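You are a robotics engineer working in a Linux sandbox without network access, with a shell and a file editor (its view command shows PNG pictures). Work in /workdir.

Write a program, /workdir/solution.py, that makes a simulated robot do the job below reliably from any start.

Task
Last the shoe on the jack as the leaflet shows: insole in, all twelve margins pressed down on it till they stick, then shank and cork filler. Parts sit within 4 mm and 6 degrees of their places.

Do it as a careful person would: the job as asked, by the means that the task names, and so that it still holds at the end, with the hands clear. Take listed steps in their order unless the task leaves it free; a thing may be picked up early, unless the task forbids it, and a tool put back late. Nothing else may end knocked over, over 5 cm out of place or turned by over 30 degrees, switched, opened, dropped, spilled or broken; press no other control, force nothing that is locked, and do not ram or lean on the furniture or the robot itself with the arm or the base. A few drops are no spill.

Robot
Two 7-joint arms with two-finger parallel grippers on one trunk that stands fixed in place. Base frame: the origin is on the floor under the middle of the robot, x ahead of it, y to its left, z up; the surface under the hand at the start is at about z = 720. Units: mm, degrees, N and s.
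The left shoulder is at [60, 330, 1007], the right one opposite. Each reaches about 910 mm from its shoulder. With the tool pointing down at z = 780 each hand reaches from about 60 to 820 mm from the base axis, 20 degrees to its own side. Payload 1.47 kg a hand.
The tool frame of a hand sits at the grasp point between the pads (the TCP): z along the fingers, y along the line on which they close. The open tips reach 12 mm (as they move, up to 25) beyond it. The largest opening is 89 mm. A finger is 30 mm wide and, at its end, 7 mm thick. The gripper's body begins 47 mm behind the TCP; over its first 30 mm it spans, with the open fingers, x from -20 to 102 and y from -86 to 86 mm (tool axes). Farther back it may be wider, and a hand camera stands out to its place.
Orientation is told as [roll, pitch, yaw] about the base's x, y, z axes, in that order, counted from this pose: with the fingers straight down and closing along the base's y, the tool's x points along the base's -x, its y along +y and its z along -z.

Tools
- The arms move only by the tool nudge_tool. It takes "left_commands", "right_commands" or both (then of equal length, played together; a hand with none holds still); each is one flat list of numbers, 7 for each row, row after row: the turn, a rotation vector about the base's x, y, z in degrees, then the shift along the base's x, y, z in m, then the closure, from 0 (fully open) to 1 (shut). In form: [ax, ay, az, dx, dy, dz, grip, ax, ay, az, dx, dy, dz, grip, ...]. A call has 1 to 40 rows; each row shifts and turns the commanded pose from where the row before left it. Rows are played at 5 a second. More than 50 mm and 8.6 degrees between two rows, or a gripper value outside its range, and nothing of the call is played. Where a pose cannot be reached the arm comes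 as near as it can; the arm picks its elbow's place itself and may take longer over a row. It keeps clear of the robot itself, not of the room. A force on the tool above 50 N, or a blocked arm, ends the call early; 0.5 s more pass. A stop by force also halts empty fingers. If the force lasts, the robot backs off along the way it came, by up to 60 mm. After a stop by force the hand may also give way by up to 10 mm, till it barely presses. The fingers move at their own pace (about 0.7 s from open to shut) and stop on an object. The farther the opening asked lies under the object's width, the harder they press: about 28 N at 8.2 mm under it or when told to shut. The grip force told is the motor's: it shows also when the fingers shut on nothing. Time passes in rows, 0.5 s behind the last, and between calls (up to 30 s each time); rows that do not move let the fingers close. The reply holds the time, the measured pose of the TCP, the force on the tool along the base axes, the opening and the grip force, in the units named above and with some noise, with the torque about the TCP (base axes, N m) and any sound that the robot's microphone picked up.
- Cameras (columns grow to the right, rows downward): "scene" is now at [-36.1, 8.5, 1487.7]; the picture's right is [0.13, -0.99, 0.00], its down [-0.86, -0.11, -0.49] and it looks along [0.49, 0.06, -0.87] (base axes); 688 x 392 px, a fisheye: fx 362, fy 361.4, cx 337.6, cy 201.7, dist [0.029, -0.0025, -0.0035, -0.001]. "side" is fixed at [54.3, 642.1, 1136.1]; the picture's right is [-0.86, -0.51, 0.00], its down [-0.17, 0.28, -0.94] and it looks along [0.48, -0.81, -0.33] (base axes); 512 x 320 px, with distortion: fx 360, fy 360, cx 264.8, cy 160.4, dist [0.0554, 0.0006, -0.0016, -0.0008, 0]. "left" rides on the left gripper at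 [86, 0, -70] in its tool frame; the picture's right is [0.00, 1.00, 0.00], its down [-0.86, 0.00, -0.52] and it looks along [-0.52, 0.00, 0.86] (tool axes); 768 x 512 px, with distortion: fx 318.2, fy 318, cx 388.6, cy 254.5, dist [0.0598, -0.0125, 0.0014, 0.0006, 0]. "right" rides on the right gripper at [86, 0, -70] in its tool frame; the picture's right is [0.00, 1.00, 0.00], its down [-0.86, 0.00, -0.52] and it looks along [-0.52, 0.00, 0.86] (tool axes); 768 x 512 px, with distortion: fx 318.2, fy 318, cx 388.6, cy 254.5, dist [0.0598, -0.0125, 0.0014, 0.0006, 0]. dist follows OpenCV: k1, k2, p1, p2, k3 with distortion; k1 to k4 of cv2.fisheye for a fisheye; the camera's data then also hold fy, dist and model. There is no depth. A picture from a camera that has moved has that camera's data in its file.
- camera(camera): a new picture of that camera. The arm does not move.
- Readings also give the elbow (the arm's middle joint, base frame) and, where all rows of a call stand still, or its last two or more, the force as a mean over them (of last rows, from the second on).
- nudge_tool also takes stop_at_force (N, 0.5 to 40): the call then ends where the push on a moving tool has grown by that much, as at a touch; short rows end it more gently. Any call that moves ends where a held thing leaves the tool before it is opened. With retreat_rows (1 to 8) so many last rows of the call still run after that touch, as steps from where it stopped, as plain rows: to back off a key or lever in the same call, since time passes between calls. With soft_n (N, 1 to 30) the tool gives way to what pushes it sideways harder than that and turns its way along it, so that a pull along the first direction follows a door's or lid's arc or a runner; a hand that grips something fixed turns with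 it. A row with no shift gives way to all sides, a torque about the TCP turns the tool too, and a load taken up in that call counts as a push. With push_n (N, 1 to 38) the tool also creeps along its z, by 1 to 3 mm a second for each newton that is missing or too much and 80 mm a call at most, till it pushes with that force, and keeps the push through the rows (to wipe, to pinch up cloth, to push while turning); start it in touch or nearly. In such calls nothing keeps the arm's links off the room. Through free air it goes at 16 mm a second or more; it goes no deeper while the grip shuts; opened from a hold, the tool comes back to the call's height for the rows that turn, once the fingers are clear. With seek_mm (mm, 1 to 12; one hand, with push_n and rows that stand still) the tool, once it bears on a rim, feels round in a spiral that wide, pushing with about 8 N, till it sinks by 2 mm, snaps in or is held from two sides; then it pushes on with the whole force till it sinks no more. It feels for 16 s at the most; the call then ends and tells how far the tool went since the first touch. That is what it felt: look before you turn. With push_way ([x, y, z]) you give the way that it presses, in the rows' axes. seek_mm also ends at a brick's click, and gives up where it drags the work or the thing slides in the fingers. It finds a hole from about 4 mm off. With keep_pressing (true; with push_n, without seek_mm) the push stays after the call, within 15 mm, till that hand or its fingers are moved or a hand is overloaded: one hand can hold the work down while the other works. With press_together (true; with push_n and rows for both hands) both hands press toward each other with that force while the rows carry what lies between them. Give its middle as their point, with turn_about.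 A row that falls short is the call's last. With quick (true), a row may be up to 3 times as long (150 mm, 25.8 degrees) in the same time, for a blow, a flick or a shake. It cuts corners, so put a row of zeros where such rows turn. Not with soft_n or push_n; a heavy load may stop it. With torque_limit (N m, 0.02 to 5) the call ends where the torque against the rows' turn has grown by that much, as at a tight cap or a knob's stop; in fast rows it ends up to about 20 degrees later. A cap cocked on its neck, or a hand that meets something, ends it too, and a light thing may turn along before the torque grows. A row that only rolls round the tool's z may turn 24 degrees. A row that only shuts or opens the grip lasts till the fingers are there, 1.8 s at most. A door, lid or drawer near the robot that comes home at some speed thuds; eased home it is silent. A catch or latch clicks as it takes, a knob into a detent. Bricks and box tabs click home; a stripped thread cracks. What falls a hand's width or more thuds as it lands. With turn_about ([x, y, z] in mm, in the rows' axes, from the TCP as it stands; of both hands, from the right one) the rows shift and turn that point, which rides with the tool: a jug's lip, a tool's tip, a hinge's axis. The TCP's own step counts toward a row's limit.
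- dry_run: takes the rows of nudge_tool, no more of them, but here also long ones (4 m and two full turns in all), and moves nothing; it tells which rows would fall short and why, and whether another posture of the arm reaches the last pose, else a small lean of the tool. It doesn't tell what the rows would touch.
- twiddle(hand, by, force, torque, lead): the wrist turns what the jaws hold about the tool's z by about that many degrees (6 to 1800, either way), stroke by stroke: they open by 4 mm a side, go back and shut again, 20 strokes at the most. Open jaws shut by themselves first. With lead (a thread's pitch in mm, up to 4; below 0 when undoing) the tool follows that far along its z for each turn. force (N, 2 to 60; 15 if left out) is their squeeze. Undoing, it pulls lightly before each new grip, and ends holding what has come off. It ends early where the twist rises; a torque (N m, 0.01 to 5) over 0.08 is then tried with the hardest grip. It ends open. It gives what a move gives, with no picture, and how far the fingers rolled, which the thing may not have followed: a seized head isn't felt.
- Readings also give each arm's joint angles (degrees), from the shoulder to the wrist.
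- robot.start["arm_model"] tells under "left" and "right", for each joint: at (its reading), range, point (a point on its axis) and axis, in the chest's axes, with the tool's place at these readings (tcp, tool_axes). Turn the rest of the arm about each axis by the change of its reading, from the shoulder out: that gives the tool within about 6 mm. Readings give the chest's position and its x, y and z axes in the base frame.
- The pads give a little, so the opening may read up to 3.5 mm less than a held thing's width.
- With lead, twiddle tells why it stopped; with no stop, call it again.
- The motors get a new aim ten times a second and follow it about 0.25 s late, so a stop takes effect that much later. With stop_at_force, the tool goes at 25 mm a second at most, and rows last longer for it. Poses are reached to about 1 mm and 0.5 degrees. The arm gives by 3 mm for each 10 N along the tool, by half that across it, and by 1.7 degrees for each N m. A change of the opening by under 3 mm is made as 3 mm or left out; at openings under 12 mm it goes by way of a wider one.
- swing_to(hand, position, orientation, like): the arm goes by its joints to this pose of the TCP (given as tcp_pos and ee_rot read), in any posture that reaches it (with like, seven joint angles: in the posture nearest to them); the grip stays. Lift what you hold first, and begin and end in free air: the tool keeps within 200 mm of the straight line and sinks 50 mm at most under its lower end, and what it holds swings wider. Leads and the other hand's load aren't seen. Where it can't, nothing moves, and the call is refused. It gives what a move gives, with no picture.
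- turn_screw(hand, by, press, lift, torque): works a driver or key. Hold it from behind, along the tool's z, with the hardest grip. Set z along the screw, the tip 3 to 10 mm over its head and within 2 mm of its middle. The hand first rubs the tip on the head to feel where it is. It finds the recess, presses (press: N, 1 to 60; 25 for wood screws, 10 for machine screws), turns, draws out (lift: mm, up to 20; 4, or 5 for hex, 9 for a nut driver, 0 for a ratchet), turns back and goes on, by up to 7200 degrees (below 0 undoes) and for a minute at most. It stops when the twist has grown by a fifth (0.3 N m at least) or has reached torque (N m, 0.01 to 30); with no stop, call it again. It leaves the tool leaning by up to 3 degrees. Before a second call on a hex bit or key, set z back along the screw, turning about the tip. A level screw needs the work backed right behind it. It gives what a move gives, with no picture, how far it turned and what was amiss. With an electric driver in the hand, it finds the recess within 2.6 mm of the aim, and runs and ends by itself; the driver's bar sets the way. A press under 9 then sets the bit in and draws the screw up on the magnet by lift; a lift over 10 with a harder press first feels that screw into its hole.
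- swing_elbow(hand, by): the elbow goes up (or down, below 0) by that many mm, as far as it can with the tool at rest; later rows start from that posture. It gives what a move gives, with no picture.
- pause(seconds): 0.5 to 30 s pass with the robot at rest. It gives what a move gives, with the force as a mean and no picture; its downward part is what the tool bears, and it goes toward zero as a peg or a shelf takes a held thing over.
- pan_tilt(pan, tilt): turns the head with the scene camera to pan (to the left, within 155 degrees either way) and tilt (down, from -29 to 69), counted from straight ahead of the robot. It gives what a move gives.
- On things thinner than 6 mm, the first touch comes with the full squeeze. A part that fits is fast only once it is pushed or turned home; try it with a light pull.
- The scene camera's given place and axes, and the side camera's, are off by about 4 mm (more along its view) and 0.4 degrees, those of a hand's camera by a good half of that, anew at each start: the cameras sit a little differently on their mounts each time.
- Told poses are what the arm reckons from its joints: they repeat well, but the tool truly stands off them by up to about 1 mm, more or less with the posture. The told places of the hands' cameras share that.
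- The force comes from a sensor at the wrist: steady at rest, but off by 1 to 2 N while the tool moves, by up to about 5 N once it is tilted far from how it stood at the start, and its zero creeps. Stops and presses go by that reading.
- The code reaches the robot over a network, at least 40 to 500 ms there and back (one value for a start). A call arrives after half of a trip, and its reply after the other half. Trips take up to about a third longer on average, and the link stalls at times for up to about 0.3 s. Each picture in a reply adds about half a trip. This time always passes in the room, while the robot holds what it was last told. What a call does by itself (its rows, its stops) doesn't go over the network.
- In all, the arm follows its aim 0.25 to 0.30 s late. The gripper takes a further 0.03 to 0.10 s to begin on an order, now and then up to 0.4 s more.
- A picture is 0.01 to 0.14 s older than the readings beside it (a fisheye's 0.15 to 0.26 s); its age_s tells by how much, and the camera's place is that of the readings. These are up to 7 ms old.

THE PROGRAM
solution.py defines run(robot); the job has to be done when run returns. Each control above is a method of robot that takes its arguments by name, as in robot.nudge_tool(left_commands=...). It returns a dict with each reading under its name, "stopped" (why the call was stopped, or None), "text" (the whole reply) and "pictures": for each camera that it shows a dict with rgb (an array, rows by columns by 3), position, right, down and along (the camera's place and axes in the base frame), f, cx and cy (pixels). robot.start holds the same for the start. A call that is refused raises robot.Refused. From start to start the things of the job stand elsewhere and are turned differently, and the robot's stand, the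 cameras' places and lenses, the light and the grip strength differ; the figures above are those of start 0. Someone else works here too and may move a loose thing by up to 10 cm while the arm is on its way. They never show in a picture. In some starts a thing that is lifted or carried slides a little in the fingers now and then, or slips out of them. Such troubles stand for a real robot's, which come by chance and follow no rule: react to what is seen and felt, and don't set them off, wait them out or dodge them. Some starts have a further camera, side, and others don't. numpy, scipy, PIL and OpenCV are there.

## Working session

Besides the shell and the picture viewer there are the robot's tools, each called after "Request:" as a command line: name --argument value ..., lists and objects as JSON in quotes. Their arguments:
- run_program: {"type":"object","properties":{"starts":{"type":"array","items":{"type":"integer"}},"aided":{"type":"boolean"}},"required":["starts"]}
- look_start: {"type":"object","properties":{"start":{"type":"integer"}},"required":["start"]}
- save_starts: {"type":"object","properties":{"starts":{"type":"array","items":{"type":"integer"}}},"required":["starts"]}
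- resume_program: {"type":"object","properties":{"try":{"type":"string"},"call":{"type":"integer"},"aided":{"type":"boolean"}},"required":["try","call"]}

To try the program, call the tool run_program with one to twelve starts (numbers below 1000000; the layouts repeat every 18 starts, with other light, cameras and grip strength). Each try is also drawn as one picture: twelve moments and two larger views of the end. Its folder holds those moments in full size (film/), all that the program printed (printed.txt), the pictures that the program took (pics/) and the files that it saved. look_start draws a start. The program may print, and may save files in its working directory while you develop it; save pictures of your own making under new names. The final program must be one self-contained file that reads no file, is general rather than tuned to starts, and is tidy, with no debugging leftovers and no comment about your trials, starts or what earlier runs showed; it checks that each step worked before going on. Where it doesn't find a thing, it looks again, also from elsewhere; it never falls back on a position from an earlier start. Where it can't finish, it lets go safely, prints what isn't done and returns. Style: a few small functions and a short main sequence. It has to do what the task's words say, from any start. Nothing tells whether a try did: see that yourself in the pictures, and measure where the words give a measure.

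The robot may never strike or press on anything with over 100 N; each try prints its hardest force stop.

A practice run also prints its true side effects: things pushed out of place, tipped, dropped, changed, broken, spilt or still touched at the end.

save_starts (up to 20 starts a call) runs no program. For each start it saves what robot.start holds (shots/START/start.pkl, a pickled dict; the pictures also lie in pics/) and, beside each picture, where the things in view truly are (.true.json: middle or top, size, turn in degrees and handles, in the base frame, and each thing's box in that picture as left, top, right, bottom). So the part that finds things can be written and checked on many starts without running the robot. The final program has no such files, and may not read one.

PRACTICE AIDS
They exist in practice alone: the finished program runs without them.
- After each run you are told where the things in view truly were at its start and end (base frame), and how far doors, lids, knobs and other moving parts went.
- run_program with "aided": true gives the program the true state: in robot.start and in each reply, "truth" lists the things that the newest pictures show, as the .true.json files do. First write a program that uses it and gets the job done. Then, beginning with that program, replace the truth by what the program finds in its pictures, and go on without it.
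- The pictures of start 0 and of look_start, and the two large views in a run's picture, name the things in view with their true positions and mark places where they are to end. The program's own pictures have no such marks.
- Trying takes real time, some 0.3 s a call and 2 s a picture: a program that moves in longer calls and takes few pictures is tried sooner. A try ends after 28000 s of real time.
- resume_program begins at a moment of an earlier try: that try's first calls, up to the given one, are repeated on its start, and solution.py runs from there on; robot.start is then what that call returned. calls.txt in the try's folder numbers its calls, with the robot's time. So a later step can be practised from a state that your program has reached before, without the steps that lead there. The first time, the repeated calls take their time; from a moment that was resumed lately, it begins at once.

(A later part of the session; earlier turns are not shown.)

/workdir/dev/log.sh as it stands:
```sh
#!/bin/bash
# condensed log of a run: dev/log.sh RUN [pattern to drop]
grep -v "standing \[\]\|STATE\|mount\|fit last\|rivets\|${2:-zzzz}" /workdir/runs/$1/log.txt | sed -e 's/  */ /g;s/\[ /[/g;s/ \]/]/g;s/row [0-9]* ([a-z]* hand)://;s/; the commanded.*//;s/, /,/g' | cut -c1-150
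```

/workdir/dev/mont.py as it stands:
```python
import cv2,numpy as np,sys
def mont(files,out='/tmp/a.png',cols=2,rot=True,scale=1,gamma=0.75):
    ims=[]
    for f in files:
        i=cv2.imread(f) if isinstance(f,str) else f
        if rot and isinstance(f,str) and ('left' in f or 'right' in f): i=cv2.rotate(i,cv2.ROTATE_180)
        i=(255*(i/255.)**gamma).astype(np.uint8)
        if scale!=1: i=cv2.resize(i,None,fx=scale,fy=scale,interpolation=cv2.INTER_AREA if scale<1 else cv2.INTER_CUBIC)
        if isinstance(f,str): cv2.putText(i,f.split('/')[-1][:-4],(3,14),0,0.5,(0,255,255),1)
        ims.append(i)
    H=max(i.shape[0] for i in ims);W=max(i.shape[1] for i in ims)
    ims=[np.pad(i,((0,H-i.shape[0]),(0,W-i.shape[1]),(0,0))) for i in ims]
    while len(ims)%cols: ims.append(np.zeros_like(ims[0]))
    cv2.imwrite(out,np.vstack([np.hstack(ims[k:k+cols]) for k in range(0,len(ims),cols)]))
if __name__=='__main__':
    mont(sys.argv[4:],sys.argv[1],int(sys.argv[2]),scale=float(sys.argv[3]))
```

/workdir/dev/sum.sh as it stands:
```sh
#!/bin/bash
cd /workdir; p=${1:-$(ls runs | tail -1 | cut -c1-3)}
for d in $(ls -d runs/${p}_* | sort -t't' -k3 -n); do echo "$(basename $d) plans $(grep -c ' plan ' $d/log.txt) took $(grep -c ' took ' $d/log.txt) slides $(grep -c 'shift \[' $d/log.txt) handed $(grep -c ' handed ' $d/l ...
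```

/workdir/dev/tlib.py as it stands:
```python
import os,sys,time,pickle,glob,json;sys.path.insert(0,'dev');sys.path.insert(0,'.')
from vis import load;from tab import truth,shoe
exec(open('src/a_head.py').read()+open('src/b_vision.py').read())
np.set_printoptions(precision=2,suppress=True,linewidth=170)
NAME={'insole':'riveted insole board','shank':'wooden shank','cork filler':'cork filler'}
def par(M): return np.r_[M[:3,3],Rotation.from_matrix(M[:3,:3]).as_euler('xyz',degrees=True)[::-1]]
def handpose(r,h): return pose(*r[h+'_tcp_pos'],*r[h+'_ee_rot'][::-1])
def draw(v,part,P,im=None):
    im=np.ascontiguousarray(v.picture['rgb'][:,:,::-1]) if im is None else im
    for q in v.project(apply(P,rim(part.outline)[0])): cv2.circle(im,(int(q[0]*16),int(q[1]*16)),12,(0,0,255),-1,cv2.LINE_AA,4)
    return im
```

```bash
cd /workdir; bash dev/sum.sh 030; for s in 1 3 15 17; do echo == $s; bash dev/log.sh 030_start$s | grep 'DROP\|recog\|plan\|handed\|END\|took\|Not done\|force on the tool\|SHORT'; done
```

```text
030_start1 plans 9 took 5 slides 3 handed 1 fix 0 short 0 lost 0 Not done: cork filler (a part lies too near the jack) END t534 r(-0.5,0.0 z838 y0 t0) w(-1.5,0.4 z839 y0 t0) c(21.7,-72.7 z741 y-63 t174) up []  
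030_start3 plans 19 took 7 slides 12 handed 1 fix 2 short 0 lost 0 END t802 r(-1.5,0.0 z838 y0 t0) w(-0.5,0.4 z839 y0 t0) c(0.7,-1.7 z839 y0 t0) up []  
030_start15 plans 11 took 6 slides 4 handed 1 fix 0 short 0 lost 0 END t550 r(0.5,-1.0 z838 y0 t0) w(-0.5,-0.6 z839 y0 t0) c(0.7,-0.7 z839 y0 t0) up []  
030_start17 plans 17 took 7 slides 10 handed 0 fix 0 short 0 lost 0 END t739 r(-0.5,0.0 z838 y0 t0) w(-0.5,0.4 z839 y0 t0) c(-1.3,-0.7 z839 y0 t0) up []  
== 1
30 recognise insole up [427.9 123.8 752.1 15.7 -0.5 0.6] shares 0.96 0.45 2 true [428.0,123.0,754.0] yaw 16.0 tilt 0
31 plan left -26 0 shift None at [15.5 148.7 15.7] clear 31.1 
39 took insole w 55.7 [26.3 5.2 -11.7 2.9 -0.1 0.2]
44 DROP insole at [8.9 83.8 51.8]
50 recognise insole DOWN [394.2 74.4 749.9 15.8 -1.8 45.9] shares 0.49 0.97 10 true [393.0,76.0,749.0] yaw 16.0 tilt 133
51 plan left -110 180 shift [-55. -20.] at [-18.2 99.3 15.7] clear -27.0 
64 recognise insole DOWN [374.3 55.2 745.2 4.2 3. 25.8] shares 0.42 0.99 2 true [373.0,56.0,743.0] yaw 4.0 tilt 154
65 plan NONE [-38.1 80.1 -88.8 4.1 3. 25.8]
78 recognise insole DOWN [373.8 62.9 727.6 2. 1.4 3.5] shares 0.36 1.00 2 true [373.0,62.0,724.0] yaw 2.0 tilt 178
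79 plan left -110 0 shift [-30. -0.] at [-38.6 87.8 1.9] clear -5.7 
92 recognise insole DOWN [344.3 62.9 726.5 2.2 1. 3.1] shares 0.38 1.00 2 true [344.0,62.0,724.0] yaw 2.0 tilt 178
93 plan left -110 0 shift None at [-68.1 87.8 2.1] clear 13.8 
101 took insole w 60.5 [109.9 -2.4 -14.5 -1.1 1.3 2.1]
111 handed insole w 60.5 [67.6 5.1 -9. 2.9 0.2 -0.2]
201 recognise shank up [319.3 -199.1 756.4 15.7 1.5 -7.4] shares 1.00 0.00 1 true [321.0,-200.0,752.0] yaw 16.0 tilt 0
202 plan right 0 0 shift None at [-93.3 -174.1 15.6] clear 81.4 
210 took shank w 16.1 [-0.1 0.8 -14.2 0.2 -0.6 -3.6]
215 DROP shank at [-71.3 -107.6 43.]
221 recognise shank up [339.5 -131.3 724.7 6.2 0.8 -9.5] shares 1.00 0.00 1 true [341.0,-132.0,722.0] yaw 6.0 tilt 0
222 plan right 0 0 shift None at [-73.1 -106.4 6.2] clear 13.0 
230 took shank w 16.1 [0.4 0.8 -21.2 0.2 0.8 -4.8]
253 recognise cork filler up [461.5 -159.8 754.5 15.9 1. -3.] shares 1.00 0.78 2 true [463.0,-161.0,752.0] yaw 16.0 tilt 0
254 plan right -7 0 shift None at [48.9 -135. 15.8] clear 22.3 
262 took cork filler w 47.3 [6.8 -0.2 -12.5 -2.7 0.1 -0.3]
267 DROP cork filler at [65.8 -47.9 43.9]
273 recognise cork filler DOWN [505.2 -96.4 743. -64.1 -7. -2.6] shares 0.89 0.90 18 true [507.0,-98.0,741.0] yaw -63.0 tilt 174
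274 plan right -7 180 shift [50. -25.] at [92.6 -71.6 -64.1] clear -42.0 
Not done: cork filler (a part lies too near the jack)
END t534 r(-0.5,0.0 z838 y0 t0) w(-1.5,0.4 z839 y0 t0) c(21.7,-72.7 z741 y-63 t174) up []
== 3
30 recognise insole up [388.4 123.4 751.7 -11.9 -0.4 0.5] shares 0.97 0.39 2 true [388.0,123.0,754.0] yaw -12.0 tilt 0
31 plan left -26 0 shift None at [-24. 198.7 -11.9] clear 94.1 
39 took insole w 55.8 [25.4 4.9 -11.5 2.7 -0.1 0.1]
44 DROP insole at [-8.1 63.7 51.1]
50 recognise insole DOWN [440.4 16.3 727.7 3.1 1.7 3.2] shares 0.42 0.99 2 true [440.0,16.0,724.0] yaw 3.0 tilt 178
51 plan left -110 0 shift [-55. 0.] at [27.9 91.6 3.1] clear -23.5 
64 recognise insole DOWN [386. 15.9 726.7 2.7 1.2 2.9] shares 0.48 1.00 2 true [385.0,16.0,724.0] yaw 3.0 tilt 178
65 plan left -110 0 shift [-25. 15.] at [-26.4 91.2 2.6] clear -16.9 
78 recognise insole DOWN [360.9 30.4 727.6 1.2 1.4 3.6] shares 0.39 1.00 2 true [360.0,30.0,724.0] yaw 1.0 tilt 178
79 plan left -110 0 shift None at [-51.6 105.7 1.2] clear 15.0 
87 took insole w 60.5 [109.6 -2.4 -14.4 -1.2 1.4 1.9]
97 handed insole w 60.5 [67.9 5.4 -8.7 3. 0.3 -0.2]
187 recognise shank up [388.1 -207.9 753.3 -20.6 -0. -5.1] shares 0.95 0.00 1 true [390.0,-208.0,752.0] yaw -20.0 tilt 0
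188 plan right 0 0 shift None at [-24.5 -132.6 -20.6] clear 37.8 
196 took shank w 16.0 [1.3 0.9 -12.9 -0.4 0.7 -3.1]
201 DROP shank at [-31.4 -52.1 43.8]
207 recognise shank up [367.3 -157.6 725.5 -29.3 0.9 -12.8] shares 0.88 0.00 9 true [369.0,-157.0,722.0] yaw -30.0 tilt 0
208 plan right 0 0 shift [55. -0.] at [-45.3 -82.2 -29.3] clear -11.2 
221 recognise shank up [367.4 -157.4 724.8 -29.3 0.8 -10.6] shares 0.85 0.00 9 true [369.0,-157.0,722.0] yaw -30.0 tilt 0
222 plan right 0 0 shift [55. -0.] at [-45.1 -82.1 -29.3] clear -11.4 
235 recognise shank up [369.3 -160.1 726.8 -28.8 1.4 -13.6] shares 0.87 0.00 9 true [371.0,-159.0,722.0] yaw -29.0 tilt 0
236 plan right 0 0 shift [55. -0.] at [-43.3 -84.7 -28.9] clear -9.3 
249 recognise shank up [410.4 -157.4 725.8 -28.5 1.3 -12.2] shares 0.98 0.00 1 true [412.0,-157.0,722.0] yaw -29.0 tilt 0
250 plan right 0 0 shift [55. -5.] at [-2.1 -82.1 -28.5] clear -18.4 
263 recognise shank up [460.3 -161.4 727.1 -28.1 2. -13.4] shares 0.98 0.00 1 true [463.0,-160.0,722.0] yaw -29.0 tilt 0
264 plan right 0 0 shift [30. -30.] at [47.8 -86.1 -28.1] clear -19.6 
277 recognise shank up [486.2 -184.1 724.7 -28.5 0.6 -12.9] shares 1.00 0.00 1 true [488.0,-184.0,722.0] yaw -29.0 tilt 0
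278 plan right 0 180 shift [10. -5.] at [73.6 -108.8 -28.5] clear 3.3 
291 recognise shank up [493.7 -188.2 726.1 -28.4 0.9 -12.9] shares 1.00 0.00 1 true [496.0,-188.0,722.0] yaw -29.0 tilt 0
292 plan right 0 0 shift None at [81.2 -112.9 -28.4] clear 8.2 
300 took shank w 16.0 [0.8 0.6 -21.6 -0. 0.7 -6.]
323 recognise cork filler up [534.8 -265. 753. -19.9 0.3 -0.7] shares 1.00 0.76 2 true [536.0,-265.0,752.0] yaw -20.0 tilt 0
324 plan right -7 0 shift None at [122.2 -189.7 -20.] clear 85.3 
332 took cork filler w 47.2 [8.3 0. -11.7 -3.1 0.5 -0.1]
337 DROP cork filler at [94.2 -78.1 43.7]
343 recognise cork filler up [495.8 -156.8 723.9 14.6 0.9 -3.4] shares 1.00 0.78 2 true [497.0,-157.0,722.0] yaw 14.0 tilt 0
344 plan right -7 0 shift [50. -30.] at [83.2 -81.6 14.6] clear -32.8 
357 recognise cork filler up [532.2 -176.3 723. 14.8 0.9 -2.9] shares 1.00 0.79 2 true [533.0,-176.0,722.0] yaw 15.0 tilt 0
358 plan right -7 0 shift [10. -15.] at [119.6 -101.1 14.7] clear -5.4 
372 recognise cork filler up [537.3 -186.1 725.1 15. 1.6 -4.2] shares 1.00 0.81 2 true [539.0,-186.0,722.0] yaw 15.0 tilt 0
373 plan right -7 0 shift None at [124.8 -110.8 15.] clear 5.4 
381 took cork filler w 47.2 [7.9 -0.4 -20.3 -3.3 0.3 0.5]
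386 DROP cork filler at [119.5 -90.6 43.9]
392 recognise cork filler up [526.5 -167.9 724.2 14.1 1.2 -4.] shares 1.00 0.85 2 true [528.0,-168.0,722.0] yaw 14.0 tilt 0
393 plan right -7 0 shift [20. -20.] at [114. -92.7 14.1] clear -15.2 
407 recognise cork filler up [540.7 -181.3 724.3 14.2 1.5 -2.9] shares 1.00 0.78 2 true [542.0,-181.0,722.0] yaw 14.0 tilt 0
408 plan right -7 0 shift [0. -10.] at [128.2 -106.1 14.2] clear 2.0 
422 recognise cork filler up [540.3 -189.7 723.5 14.2 0.8 -3.4] shares 1.00 0.76 2 true [542.0,-190.0,722.0] yaw 14.0 tilt 0
423 plan right -7 0 shift None at [127.8 -114.5 14.2] clear 9.6 
431 took cork filler w 47.2 [7.1 -0.3 -20. -2.7 0.3 1.]
END t802 r(-1.5,0.0 z838 y0 t0) w(-0.5,0.4 z839 y0 t0) c(0.7,-1.7 z839 y0 t0) up []
== 15
30 recognise insole up [418. 131.5 752.4 6.5 -0.6 0.5] shares 0.96 0.47 2 true [417.0,132.0,754.0] yaw 7.0 tilt 0
31 plan left -26 0 shift None at [-45.2 206.7 6.5] clear 91.9 
39 took insole w 55.5 [25.1 5.1 -11. 3.2 -0.3 0.3]
44 DROP insole at [-22.2 96.3 51.2]
50 recognise insole up [441.2 23. 723.3 -2.7 -0.1 0.6] shares 0.99 0.45 2 true [440.0,23.0,724.0] yaw -3.0 tilt 0
51 plan left -110 0 shift [-15. 5.] at [-22.1 98.1 -2.8] clear -0.7 
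65 recognise insole up [429.3 25.4 723.7 -2.9 -0.2 2.2] shares 0.99 0.51 2 true [428.0,25.0,724.0] yaw -3.0 tilt 0
66 plan left -110 0 shift None at [-34. 100.6 -3.] clear 9.5 
74 took insole w 60.4 [109.8 3.2 -17.3 2. -0.5 0.6]
165 recognise shank up [395.7 -172.3 752.8 -16.5 -0.1 -4.7] shares 0.96 0.00 1 true [397.0,-172.0,752.0] yaw -16.0 tilt 0
166 plan right 0 0 shift None at [-67.6 -97.2 -16.5] clear 4.8 
174 took shank w 16.0 [0.7 0.3 -12.7 -0.5 0.7 -3.]
179 DROP shank at [-65.7 -96.3 34.7]
185 recognise shank up [395.2 -172.8 752.7 -14. -0.1 -4.5] shares 0.96 0.00 1 true [396.0,-172.0,752.0] yaw -14.0 tilt 0
186 plan right 0 0 shift None at [-68.1 -97.7 -14.] clear 4.9 
194 took shank w 16.0 [-0.1 0.2 -12.8 -0.4 0.9 -2.9]
217 recognise cork filler up [536.7 -214.5 752.5 -15.9 0.5 -1.1] shares 1.00 0.71 2 true [538.0,-214.0,752.0] yaw -16.0 tilt 0
218 plan right -7 0 shift None at [73.4 -139.3 -15.9] clear 21.5 
226 took cork filler w 47.1 [7.9 -0.5 -12.9 -2.5 -0.4 0.7]
231 DROP cork filler at [75.2 -63.5 43.]
237 recognise cork filler DOWN [528.3 -157.6 724. -5.6 2.6 -7.6] shares 0.85 0.92 2 true [530.0,-157.0,722.0] yaw -5.0 tilt 180
238 plan NONE [65. -82.4 -110. -5.6 2.6 -7.6]
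251 recognise cork filler DOWN [528.4 -157.9 723.1 -5.3 2. -3.8] shares 0.80 1.00 2 true [530.0,-157.0,722.0] yaw -5.0 tilt 180
252 plan right -7 0 shift [50. -25.] at [65.1 -82.8 -5.3] clear -35.6 
266 recognise cork filler DOWN [553.2 -166.7 723.4 -4.9 2. -4.1] shares 0.80 1.00 2 true [555.0,-166.0,722.0] yaw -5.0 tilt 180
267 plan right -7 0 shift [30. -25.] at [89.9 -91.5 -4.9] clear -22.3 
281 recognise cork filler DOWN [572.7 -177.2 721.8 -4.8 0.9 -3.9] shares 0.82 1.00 2 true [574.0,-177.0,722.0] yaw -5.0 tilt 180
282 plan right -7 0 shift [15. -10.] at [109.4 -102. -4.8] clear -5.4 
296 recognise cork filler DOWN [583. -182.6 723.8 -4.5 1.7 -4.7] shares 0.82 1.00 2 true [584.0,-182.0,722.0] yaw -5.0 tilt 180
297 plan right -7 0 shift None at [119.7 -107.5 -4.6] clear 4.0 
305 took cork filler w 47.5 [8.6 0.3 -21. 1.6 -0.5 -0.4]
315 handed cork filler w 41.0 [-27.6 -1.9 -12.1 -2.3 -0.3 -0.4]
END t550 r(0.5,-1.0 z838 y0 t0) w(-0.5,-0.6 z839 y0 t0) c(0.7,-0.7 z839 y0 t0) up []
== 17
30 recognise insole up [443.5 53.3 753.7 -6.3 -0. 1.1] shares 0.96 0.48 2 true [445.0,53.0,754.0] yaw -6.0 tilt 0
31 plan left -26 0 shift None at [-18.1 179.2 -6.2] clear 73.7 
39 took insole w 56.2 [26.9 4.6 -10.9 2.4 -0.2 0.8]
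44 DROP insole at [-17.6 178.5 23.4]
50 recognise insole up [441.3 55.6 752.9 -5.1 -0.1 0.6] shares 0.97 0.42 2 true [442.0,56.0,754.0] yaw -5.0 tilt 0
51 plan left -26 0 shift None at [-20.3 181.5 -5.1] clear 74.9 
59 took insole w 55.4 [26.6 4.9 -11. 2.9 -0.2 0.5]
 104 t 156.5 right [513.2,-162.2,864.1] [-0.1,-0.3,0.3] F [-0.3,0.4,0.0] w 0.0  the force on the tool passed its limit at 50 N (the readings are from 
172 recognise shank None shares 0.00 0.00 0 true [330.0,-318.0,752.0] yaw 14.0 tilt 0
178 recognise shank up [346.1 -313.9 755. 14.1 1.1 -13.7] shares 0.66 0.00 9 true [330.0,-318.0,752.0] yaw 14.0 tilt 0
179 plan right 0 0 shift None at [-115. -188.1 14.2] clear 96.8 
187 took shank w 15.8 [0.3 -0. -21.8 0.1 0.8 -12.9]
192 DROP shank at [-87.4 -121.3 43.2]
198 recognise shank up [356.1 -248.8 723.8 7.5 1. -3.8] shares 1.00 0.00 1 true [357.0,-248.0,722.0] yaw 8.0 tilt 0
199 plan right 0 0 shift None at [-105.1 -123. 7.6] clear 30.1 
207 took shank w 15.8 [0.7 0.2 -21.8 -0. 0.2 -3.1]
230 recognise cork filler up [471.8 -283.1 753.8 14.4 0.8 -2.1] shares 1.00 0.75 2 true [473.0,-283.0,752.0] yaw 14.0 tilt 0
231 plan right -7 0 shift None at [10.6 -157.2 14.5] clear 50.9 
239 took cork filler w 47.2 [8.3 -0.3 -12.1 -2. -0.1 -1.1]
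244 DROP cork filler at [23.7 -129.1 43.7]
250 recognise cork filler up [480. -257.6 753.1 7.6 0.3 -2.7] shares 1.00 0.77 2 true [481.0,-257.0,752.0] yaw 7.0 tilt 0
251 plan right -7 0 shift None at [18.8 -131.7 7.6] clear 20.3 
259 took cork filler w 47.2 [7.8 -0.8 -20.4 -3. -0.4 0.1]
264 DROP cork filler at [36. -94.5 43.1]
270 recognise cork filler up [492.2 -221.1 724.6 8.5 1.3 -4.3] shares 1.00 0.77 2 true [494.0,-220.0,722.0] yaw 8.0 tilt 0
271 plan right -7 0 shift [55. 5.] at [30.9 -95.1 8.6] clear -17.7 
284 recognise cork filler up [520.6 -215.3 724.7 9. 1. -5.7] shares 1.00 0.79 2 true [522.0,-215.0,722.0] yaw 9.0 tilt 0
285 plan right -7 0 shift [55. -20.] at [59.3 -89.3 9.1] clear -27.4 
298 recognise cork filler up [540.7 -217.6 724.5 7. 1.3 -5.4] shares 0.97 0.79 2 true [542.0,-217.0,722.0] yaw 7.0 tilt 0
299 plan right -7 0 shift [40. -30.] at [79.5 -91.6 7.1] clear -24.3 
312 recognise cork filler up [547.8 -218.9 722.8 5.4 0.6 -3.6] shares 0.96 0.76 2 true [549.0,-219.0,722.0] yaw 5.0 tilt 0
313 plan right -7 0 shift [30. -30.] at [86.5 -92.9 5.4] clear -22.0 
327 recognise cork filler up [553.8 -221.5 723.4 2.2 0.7 -3.7] shares 0.99 0.76 2 true [555.0,-221.0,722.0] yaw 2.0 tilt 0
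328 plan right -7 0 shift [25. -25.] at [92.5 -95.5 2.3] clear -19.3 
342 recognise cork filler up [560.6 -225.6 724.5 0.2 0.7 -4.5] shares 0.98 0.76 2 true [562.0,-225.0,722.0] yaw 0.0 tilt 0
343 plan right -7 0 shift [15. -20.] at [99.3 -99.6 0.2] clear -14.2 
356 recognise cork filler up [566.2 -228.9 724.5 -1.7 0.5 -4.3] shares 0.98 0.78 2 true [567.0,-228.0,722.0] yaw -2.0 tilt 0
357 plan right -7 0 shift [15. -15.] at [104.9 -102.9 -1.7] clear -9.3 
371 recognise cork filler up [573.5 -232.4 724.1 -4.6 0.1 -3.7] shares 0.98 0.79 2 true [575.0,-232.0,722.0] yaw -5.0 tilt 0
372 plan right -7 0 shift [10. -10.] at [112.2 -106.4 -4.5] clear -2.7 
386 recognise cork filler up [578.1 -234.6 723.7 -5.9 -0.1 -3.5] shares 0.99 0.78 2 true [579.0,-234.0,722.0] yaw -6.0 tilt 0
387 plan right -7 0 shift [-0. -10.] at [116.9 -108.6 -5.8] clear 1.4 
401 recognise cork filler up [579.1 -236. 723.9 -6.2 0.2 -3.4] shares 0.98 0.79 2 true [580.0,-236.0,722.0] yaw -6.0 tilt 0
402 plan right -7 0 shift [5. -5.] at [117.8 -110. -6.1] clear 3.2 
416 recognise cork filler up [584.5 -240.6 722.6 -6.2 -0.1 -2.9] shares 1.00 0.75 2 true [585.0,-240.0,722.0] yaw -6.0 tilt 0
417 plan right -7 0 shift None at [123.2 -114.6 -6.2] clear 9.8 
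425 took cork filler w 47.2 [7.7 -1.2 -20.2 -3.8 0.6 1.7]
END t739 r(-0.5,0.0 z838 y0 t0) w(-0.5,0.4 z839 y0 t0) c(-1.3,-0.7 z839 y0 t0) up []
```

```bash
cd /workdir && bash dev/log.sh 030_start17 | sed -n '/^ 9[0-9] /,/^ *19[0-9] /p' | head -50; grep -n "^10[2-5]\b" runs/030_start17/calls.txt | cut -c1-300; cat dev/ov.py; ls runs/030_start17/pics | head -80
```

```text
102:102 152.1 s nudge_tool
103:103 155.4 s nudge_tool
104:104 156.5 s nudge_tool
105:105 157.8 s nudge_tool
exec(open('dev/tlib.py').read())
from mont import mont
def fits(run):
    F=pickle.load(open(f'runs/{run}/fits.pkl','rb'));pics=[f for f in sorted(glob.glob(f'runs/{run}/pics/*.png')) if '/000_' not in f]
    for f in F: f['file']=pics[f['k']]
    return F
def viewof(f):
    v=View(load(f['file']),table_colour=f['table']);v.frame=f['frame'];return v
PARTS={p.name:p for p in(LAST,INSOLE,SHANK,CORK)}
if __name__=='__main__':
    F=fits(sys.argv[1]);ims=[]
    for n in sys.argv[3:]:
        f=[f for f in F if f['pic']<=int(n)][-1];v=viewof(f);im=draw(v,upturned(PARTS[f['part']]) if f['up'] and f['part']=='insole' else PARTS[f['part']],f['P'])
        for d in PARTS[f['part']].dots:
            q=v.project(apply(f['P'],d[:3]));cv2.drawMarker(im,(int(q[0]+.5),int(q[1]+.5)),(255,0,0),0,7)
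        im=cv2.rotate(im,cv2.ROTATE_180);cv2.putText(im,f['file'][-13:],(3,14),0,.5,(0,255,255));ims.append(im)
    mont(ims,cols=2,scale=float(sys.argv[2]))
000_left.json
000_left.png
000_right.json
000_right.png
000_scene.json
000_scene.png
000_side.json
000_side.png
003_scene.json
003_scene.png
006_right.json
006_right.png
010_right.json
010_right.png
013_right.json
013_right.png
018_left.json
018_left.png
022_left.json
022_left.png
025_left.json
025_left.png
028_scene.json
028_scene.png
031_left.json
031_left.png
035_left.json
035_left.png
040_left.json
040_left.png
046_left.json
046_left.png
056_left.json
056_left.png
059_left.json
059_left.png
065_left.json
065_left.png
071_left.json
071_left.png
074_left.json
074_left.png
076_left.json
076_left.png
083_left.json
083_left.png
115_right.json
115_right.png
141_right.json
141_right.png
150_right.json
150_right.png
189_right.json
189_right.png
192_right.json
192_right.png
195_scene.json
195_scene.png
199_right.json
199_right.png
202_right.json
202_right.png
205_right.json
205_right.png
208_right.json
208_right.png
213_right.json
213_right.png
219_right.json
219_right.png
227_right.json
227_right.png
230_right.json
230_right.png
235_right.json
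235_right.png
240_right.json
240_right.png
243_right.json
243_right.png
```

```bash
cd /workdir && grep -n "" runs/030_start17/log.txt | sed -n '/ 104 /,/DROP shank/p' | cut -c1-400; cat dev/tlib.py dev/mont.py
```

```text
25:  104 t 156.5 right [513.2, -162.2, 864.1] [-0.1, -0.3, 0.3] F [-0.3, 0.4, 0.0] w 0.0 row 3 (right hand): the force on the tool passed its limit at 50 N (the readings are from after the 
26:  108 t 162.3 right [442.3, -92.0, 874.1] [0.2, 0.2, 4.1] F [0.0, 0.1, 0.9] w 0.0 row 11 (right hand): touch 
27:117 standing ['inner waist'] {'outer ball': 0.5, 'inner ball': 0.5, 'inner waist': 95.1, 'outer waist': 0.5}
28:125 standing [] {'outer ball': 0.5, 'inner ball': 0.5, 'inner waist': 0.5, 'outer waist': 0.5}
29:160 standing [] {'inner quarter': 0.5, 'outer quarter': 0.5, 'outer heel corner': 0.5, 'inner heel corner': 0.5, 'heel back': 0.5}
30:160 STATE
31:163 fit insole [ 460.4 -124.6  837.4   -0.1    0.     0. ] share 0.67 true [462.0, -125.0, 838.0] yaw 0.0 tilt 0
32:163 rivets [-1.   1.2  3.4 -0.1  0.   0. ]
33:172 recognise shank None  shares 0.00 0.00 0 true [330.0, -318.0, 752.0] yaw 14.0 tilt 0
34:178 recognise shank up [ 346.1 -313.9  755.    14.1    1.1  -13.7] shares 0.66 0.00 9 true [330.0, -318.0, 752.0] yaw 14.0 tilt 0
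35:179 plan right 0 0 shift None at [-115.  -188.1   14.2] clear 96.8 
36:182 fit shank [ 346.9 -313.5  754.    13.9    0.6  -13.3] share 0.62 true [330.0, -318.0, 752.0] yaw 14.0 tilt 0
37:  184 t 273.7 right [347.2, -313.3, 775.1] [0.0, -0.1, 13.9] F [-0.3, -0.3, 0.7] w 22.3 row 8 (right hand): touch 
38:187 fit shank [ 346.8 -313.3  773.2   14.     0.7  -12.9] share 0.57 true [329.0, -318.0, 772.0] yaw 14.0 tilt 0
39:187 took shank w 15.8 [  0.3  -0.  -21.8   0.1   0.8 -12.9]
40:  189 t 280.3 right [374.0, -248.8, 899.0] [4.8, -0.3, 8.9] F [-0.9, 0.1, -0.3] w 28.4  ['heard: thud']
41:192 DROP shank at [ -87.4 -121.3   43.2]
import os,sys,time,pickle,glob,json;sys.path.insert(0,'dev');sys.path.insert(0,'.')
from vis import load;from tab import truth,shoe
exec(open('src/a_head.py').read()+open('src/b_vision.py').read())
np.set_printoptions(precision=2,suppress=True,linewidth=170)
NAME={'insole':'riveted insole board','shank':'wooden shank','cork filler':'cork filler'}
def par(M): return np.r_[M[:3,3],Rotation.from_matrix(M[:3,:3]).as_euler('xyz',degrees=True)[::-1]]
def handpose(r,h): return pose(*r[h+'_tcp_pos'],*r[h+'_ee_rot'][::-1])
def draw(v,part,P,im=None):
    im=np.ascontiguousarray(v.picture['rgb'][:,:,::-1]) if im is None else im
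    for q in v.project(apply(P,rim(part.outline)[0])): cv2.circle(im,(int(q[0]*16),int(q[1]*16)),12,(0,0,255),-1,cv2.LINE_AA,4)
    return im
import cv2,numpy as np,sys
def mont(files,out='/tmp/a.png',cols=2,rot=True,scale=1,gamma=0.75):
    ims=[]
    for f in files:
        i=cv2.imread(f) if isinstance(f,str) else f
        if rot and isinstance(f,str) and ('left' in f or 'right' in f): i=cv2.rotate(i,cv2.ROTATE_180)
        i=(255*(i/255.)**gamma).astype(np.uint8)
        if scale!=1: i=cv2.resize(i,None,fx=scale,fy=scale,interpolation=cv2.INTER_AREA if scale<1 else cv2.INTER_CUBIC)
        if isinstance(f,str): cv2.putText(i,f.split('/')[-1][:-4],(3,14),0,0.5,(0,255,255),1)
        ims.append(i)
    H=max(i.shape[0] for i in ims);W=max(i.shape[1] for i in ims)
    ims=[np.pad(i,((0,H-i.shape[0]),(0,W-i.shape[1]),(0,0))) for i in ims]
    while len(ims)%cols: ims.append(np.zeros_like(ims[0]))
    cv2.imwrite(out,np.vstack([np.hstack(ims[k:k+cols]) for k in range(0,len(ims),cols)]))
if __name__=='__main__':
    mont(sys.argv[4:],sys.argv[1],int(sys.argv[2]),scale=float(sys.argv[3]))
```

```bash
cd /workdir && python3 -c "
from PIL import Image
ims=[Image.open(f'runs/030_start17/pics/{n}.png').convert('RGB') for n in ['195_scene','199_right','205_right','213_right']]
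W=Image.new('RGB',(1536,1024))
for i,im in enumerate(ims): W.paste(im,((i%2)*768,(i//2)*512))
W.save('/tmp/a.png')"
```

```text
(no output)
```

View /tmp/a.png

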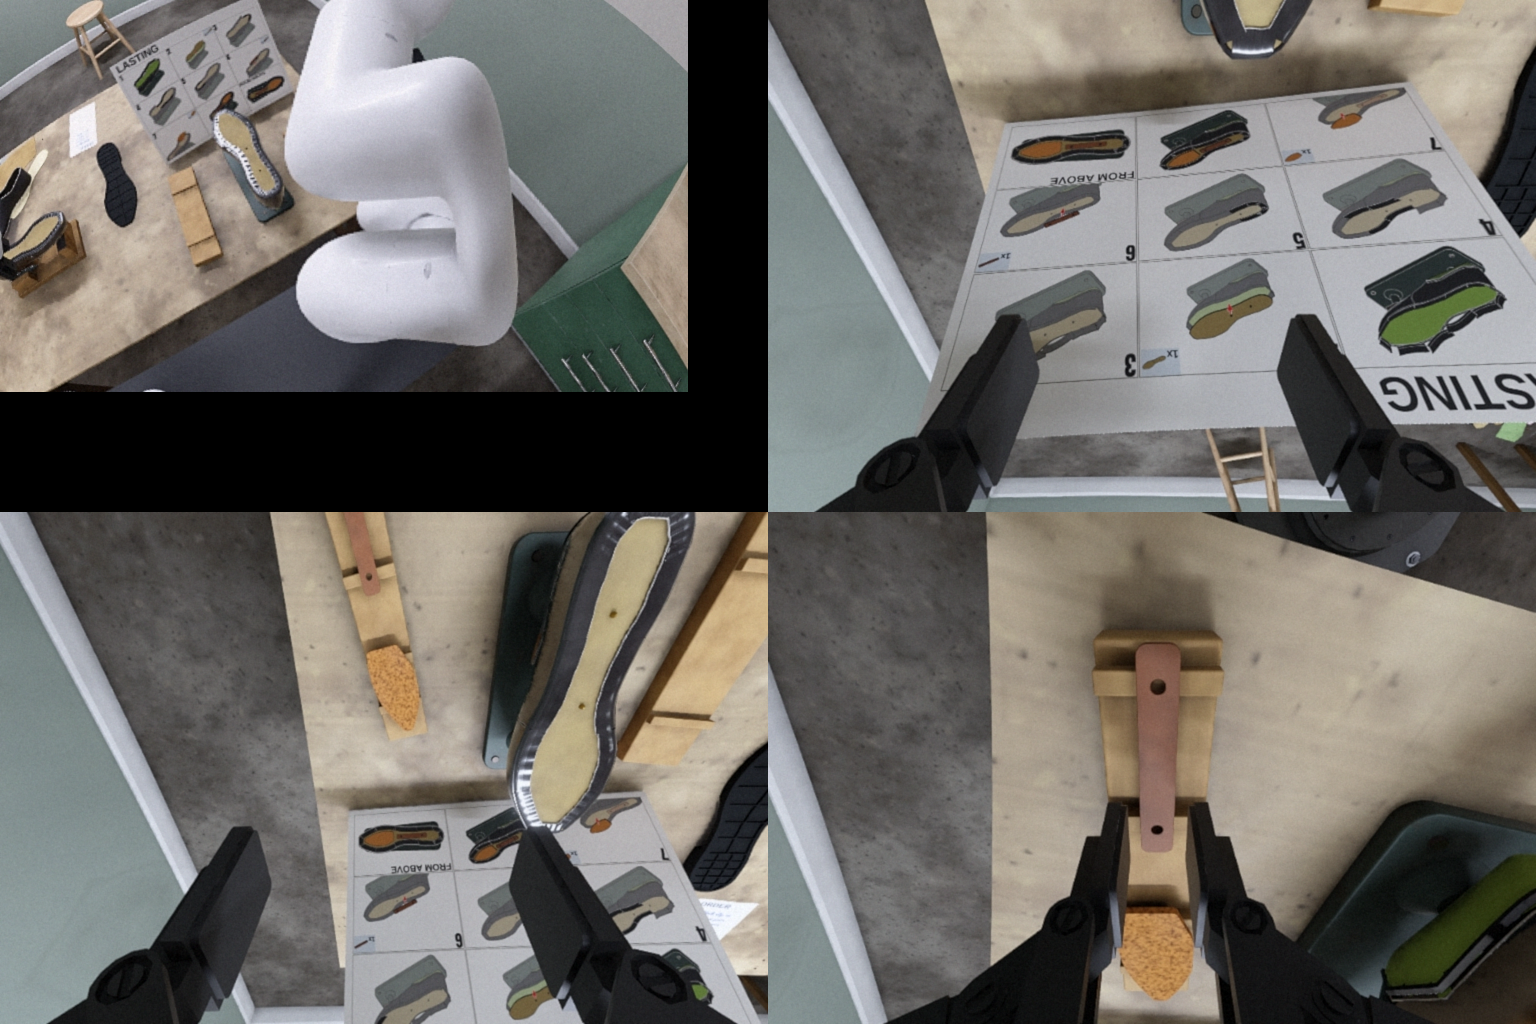

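```bash
cd /workdir; grep -l "passed its limit" runs/*/log.txt; grep -h "passed its limit" runs/*/log.txt | cut -c1-220; grep -h "recognise.*None" runs/*/log.txt | wc -l; grep -c "recognise" runs/02[4-9]*/log.txt runs/03*/log.txt | tr '\n' ' '; sed -n 95,110p runs/030_start17/calls.txt; ls runs/030_start17; cat runs/030_start17/pics/195_scene.json
```

```text
runs/019_start7/log.txt
runs/030_start17/log.txt
  13 t 23.5 left [669.1, 108.4, 1055.8] [-1.3, 1.4, -5.0] F [3.8, 1.0, 0.2] w 82.7 row 5 (left hand): the force on the tool passed its limit at 59 N (the readings are from after the 
  15 t 28.1 left [656.3, 105.0, 1055.4] [-1.5, 2.0, -6.6] F [2.8, 1.8, -0.3] w 83.2 row 4 (left hand): the force on the tool passed its limit at 79 N (the readings are from after the 
  17 t 30.5 left [598.3, 158.9, 1068.9] [1.5, 1.4, -0.3] F [-0.2, 1.8, 3.1] w 88.9 row 5 (left hand): the force on the tool passed its limit at 58 N (the readings are from after the 
  104 t 156.5 right [513.2, -162.2, 864.1] [-0.1, -0.3, 0.3] F [-0.3, 0.4, 0.0] w 0.0 row 3 (right hand): the force on the tool passed its limit at 50 N (the readings are from after the 
1
runs/024_start112/log.txt:0 runs/024_start203/log.txt:0 runs/024_start295/log.txt:0 runs/024_start369/log.txt:0 runs/024_start408/log.txt:0 runs/024_start553/log.txt:0 runs/025_start553/log.txt:0 runs/026_start2017/log.txt:0 runs/026_start408/log.txt:0 runs/026_start553/log.txt:0 runs/027_start408/log.txt:4 runs/027_start553/log.txt:3 runs/028_start1/log.txt:5 runs/028_start15/log.txt:9 runs/028_start3/log.txt:5 runs/028_start8/log.txt:11 runs/029_start1/log.txt:0 runs/030_start1/log.txt:9 runs/030_start15/log.txt:11 runs/030_start17/log.txt:18 runs/030_start3/log.txt:19 95 140.8 s camera
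96 141.1 s dry_run
97 143.3 s nudge_tool
98 146.6 s nudge_tool
99 149.2 s nudge_tool
100 150.5 s nudge_tool
101 150.6 s dry_run
102 152.1 s nudge_tool
103 155.4 s nudge_tool
104 156.5 s nudge_tool
105 157.8 s nudge_tool
106 157.9 s dry_run
107 159.4 s nudge_tool
108 162.3 s nudge_tool
109 163.3 s nudge_tool
110 163.5 s dry_run
calls.txt
film
film.png
fits.pkl
log.txt
pics
printed.txt
solution.py
states.pkl
{"position": [-47.7, -35.3, 1486.0], "right": [-0.5444, -0.8388, 0.0], "down": [-0.7416, 0.4812, -0.4674], "along": [0.3921, -0.2544, -0.884], "f": 362.0, "cx": 337.6, "cy": 201.7, "fy": 361.4, "dist": [0.029, -0.0025, -0.0035, -0.001], "model": "fisheye", "age_s": 0.25}
```

```bash
cd /workdir && cat > /tmp/m.py <<'E'
import glob,sys,cv2
sys.path.insert(0,'dev')
from mont import mont
fs=[]
for d in sorted(glob.glob('runs/02[2-8]*')+glob.glob('runs/030*')):
    s=sorted(glob.glob(d+'/pics/*scene.png'))
    if len(s)>=4: fs.append(s[3])
print(len(fs),fs)
mont(fs[:24],cols=4,scale=0.5)
E
python3 /tmp/m.py
```

```text
32 ['runs/022_start1008/pics/146_scene.png', 'runs/022_start2017/pics/145_scene.png', 'runs/022_start3027/pics/146_scene.png', 'runs/022_start4040/pics/145_scene.png', 'runs/022_start5055/pics/146_scene.png', 'runs/022_start6046/pics/146_scene.png', 'runs/023_start1/pics/057_scene.png', 'runs/023_start10/pics/164_scene.png', 'runs/023_start15/pics/056_scene.png', 'runs/023_start17/pics/179_scene.png', 'runs/023_start3/pics/151_scene.png', 'runs/023_start8/pics/166_scene.png', 'runs/024_start112/pics/164_scene.png', 'runs/024_start203/pics/149_scene.png', 'runs/024_start295/pics/167_scene.png', 'runs/024_start369/pics/167_scene.png', 'runs/024_start408/pics/049_scene.png', 'runs/024_start553/pics/161_scene.png', 'runs/025_start553/pics/207_scene.png', 'runs/026_start2017/pics/145_scene.png',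 'runs/026_start408/pics/170_scene.png', 'runs/026_start553/pics/089_scene.png', 'runs/027_start408/pics/151_scene.png', 'runs/027_start553/pics/185_scene.png', 'runs/028_start1/pics/125_scene.png', 'runs/028_start15/pics/204_scene.png', 'runs/028_start3/pics/197_scene.png', 'runs/028_start8/pics/173_scene.png', 'runs/030_start1/pics/231_scene.png', 'runs/030_start15/pics/189_scene.png', 'runs/030_start17/pics/195_scene.png', 'runs/030_start3/pics/212_scene.png']
```

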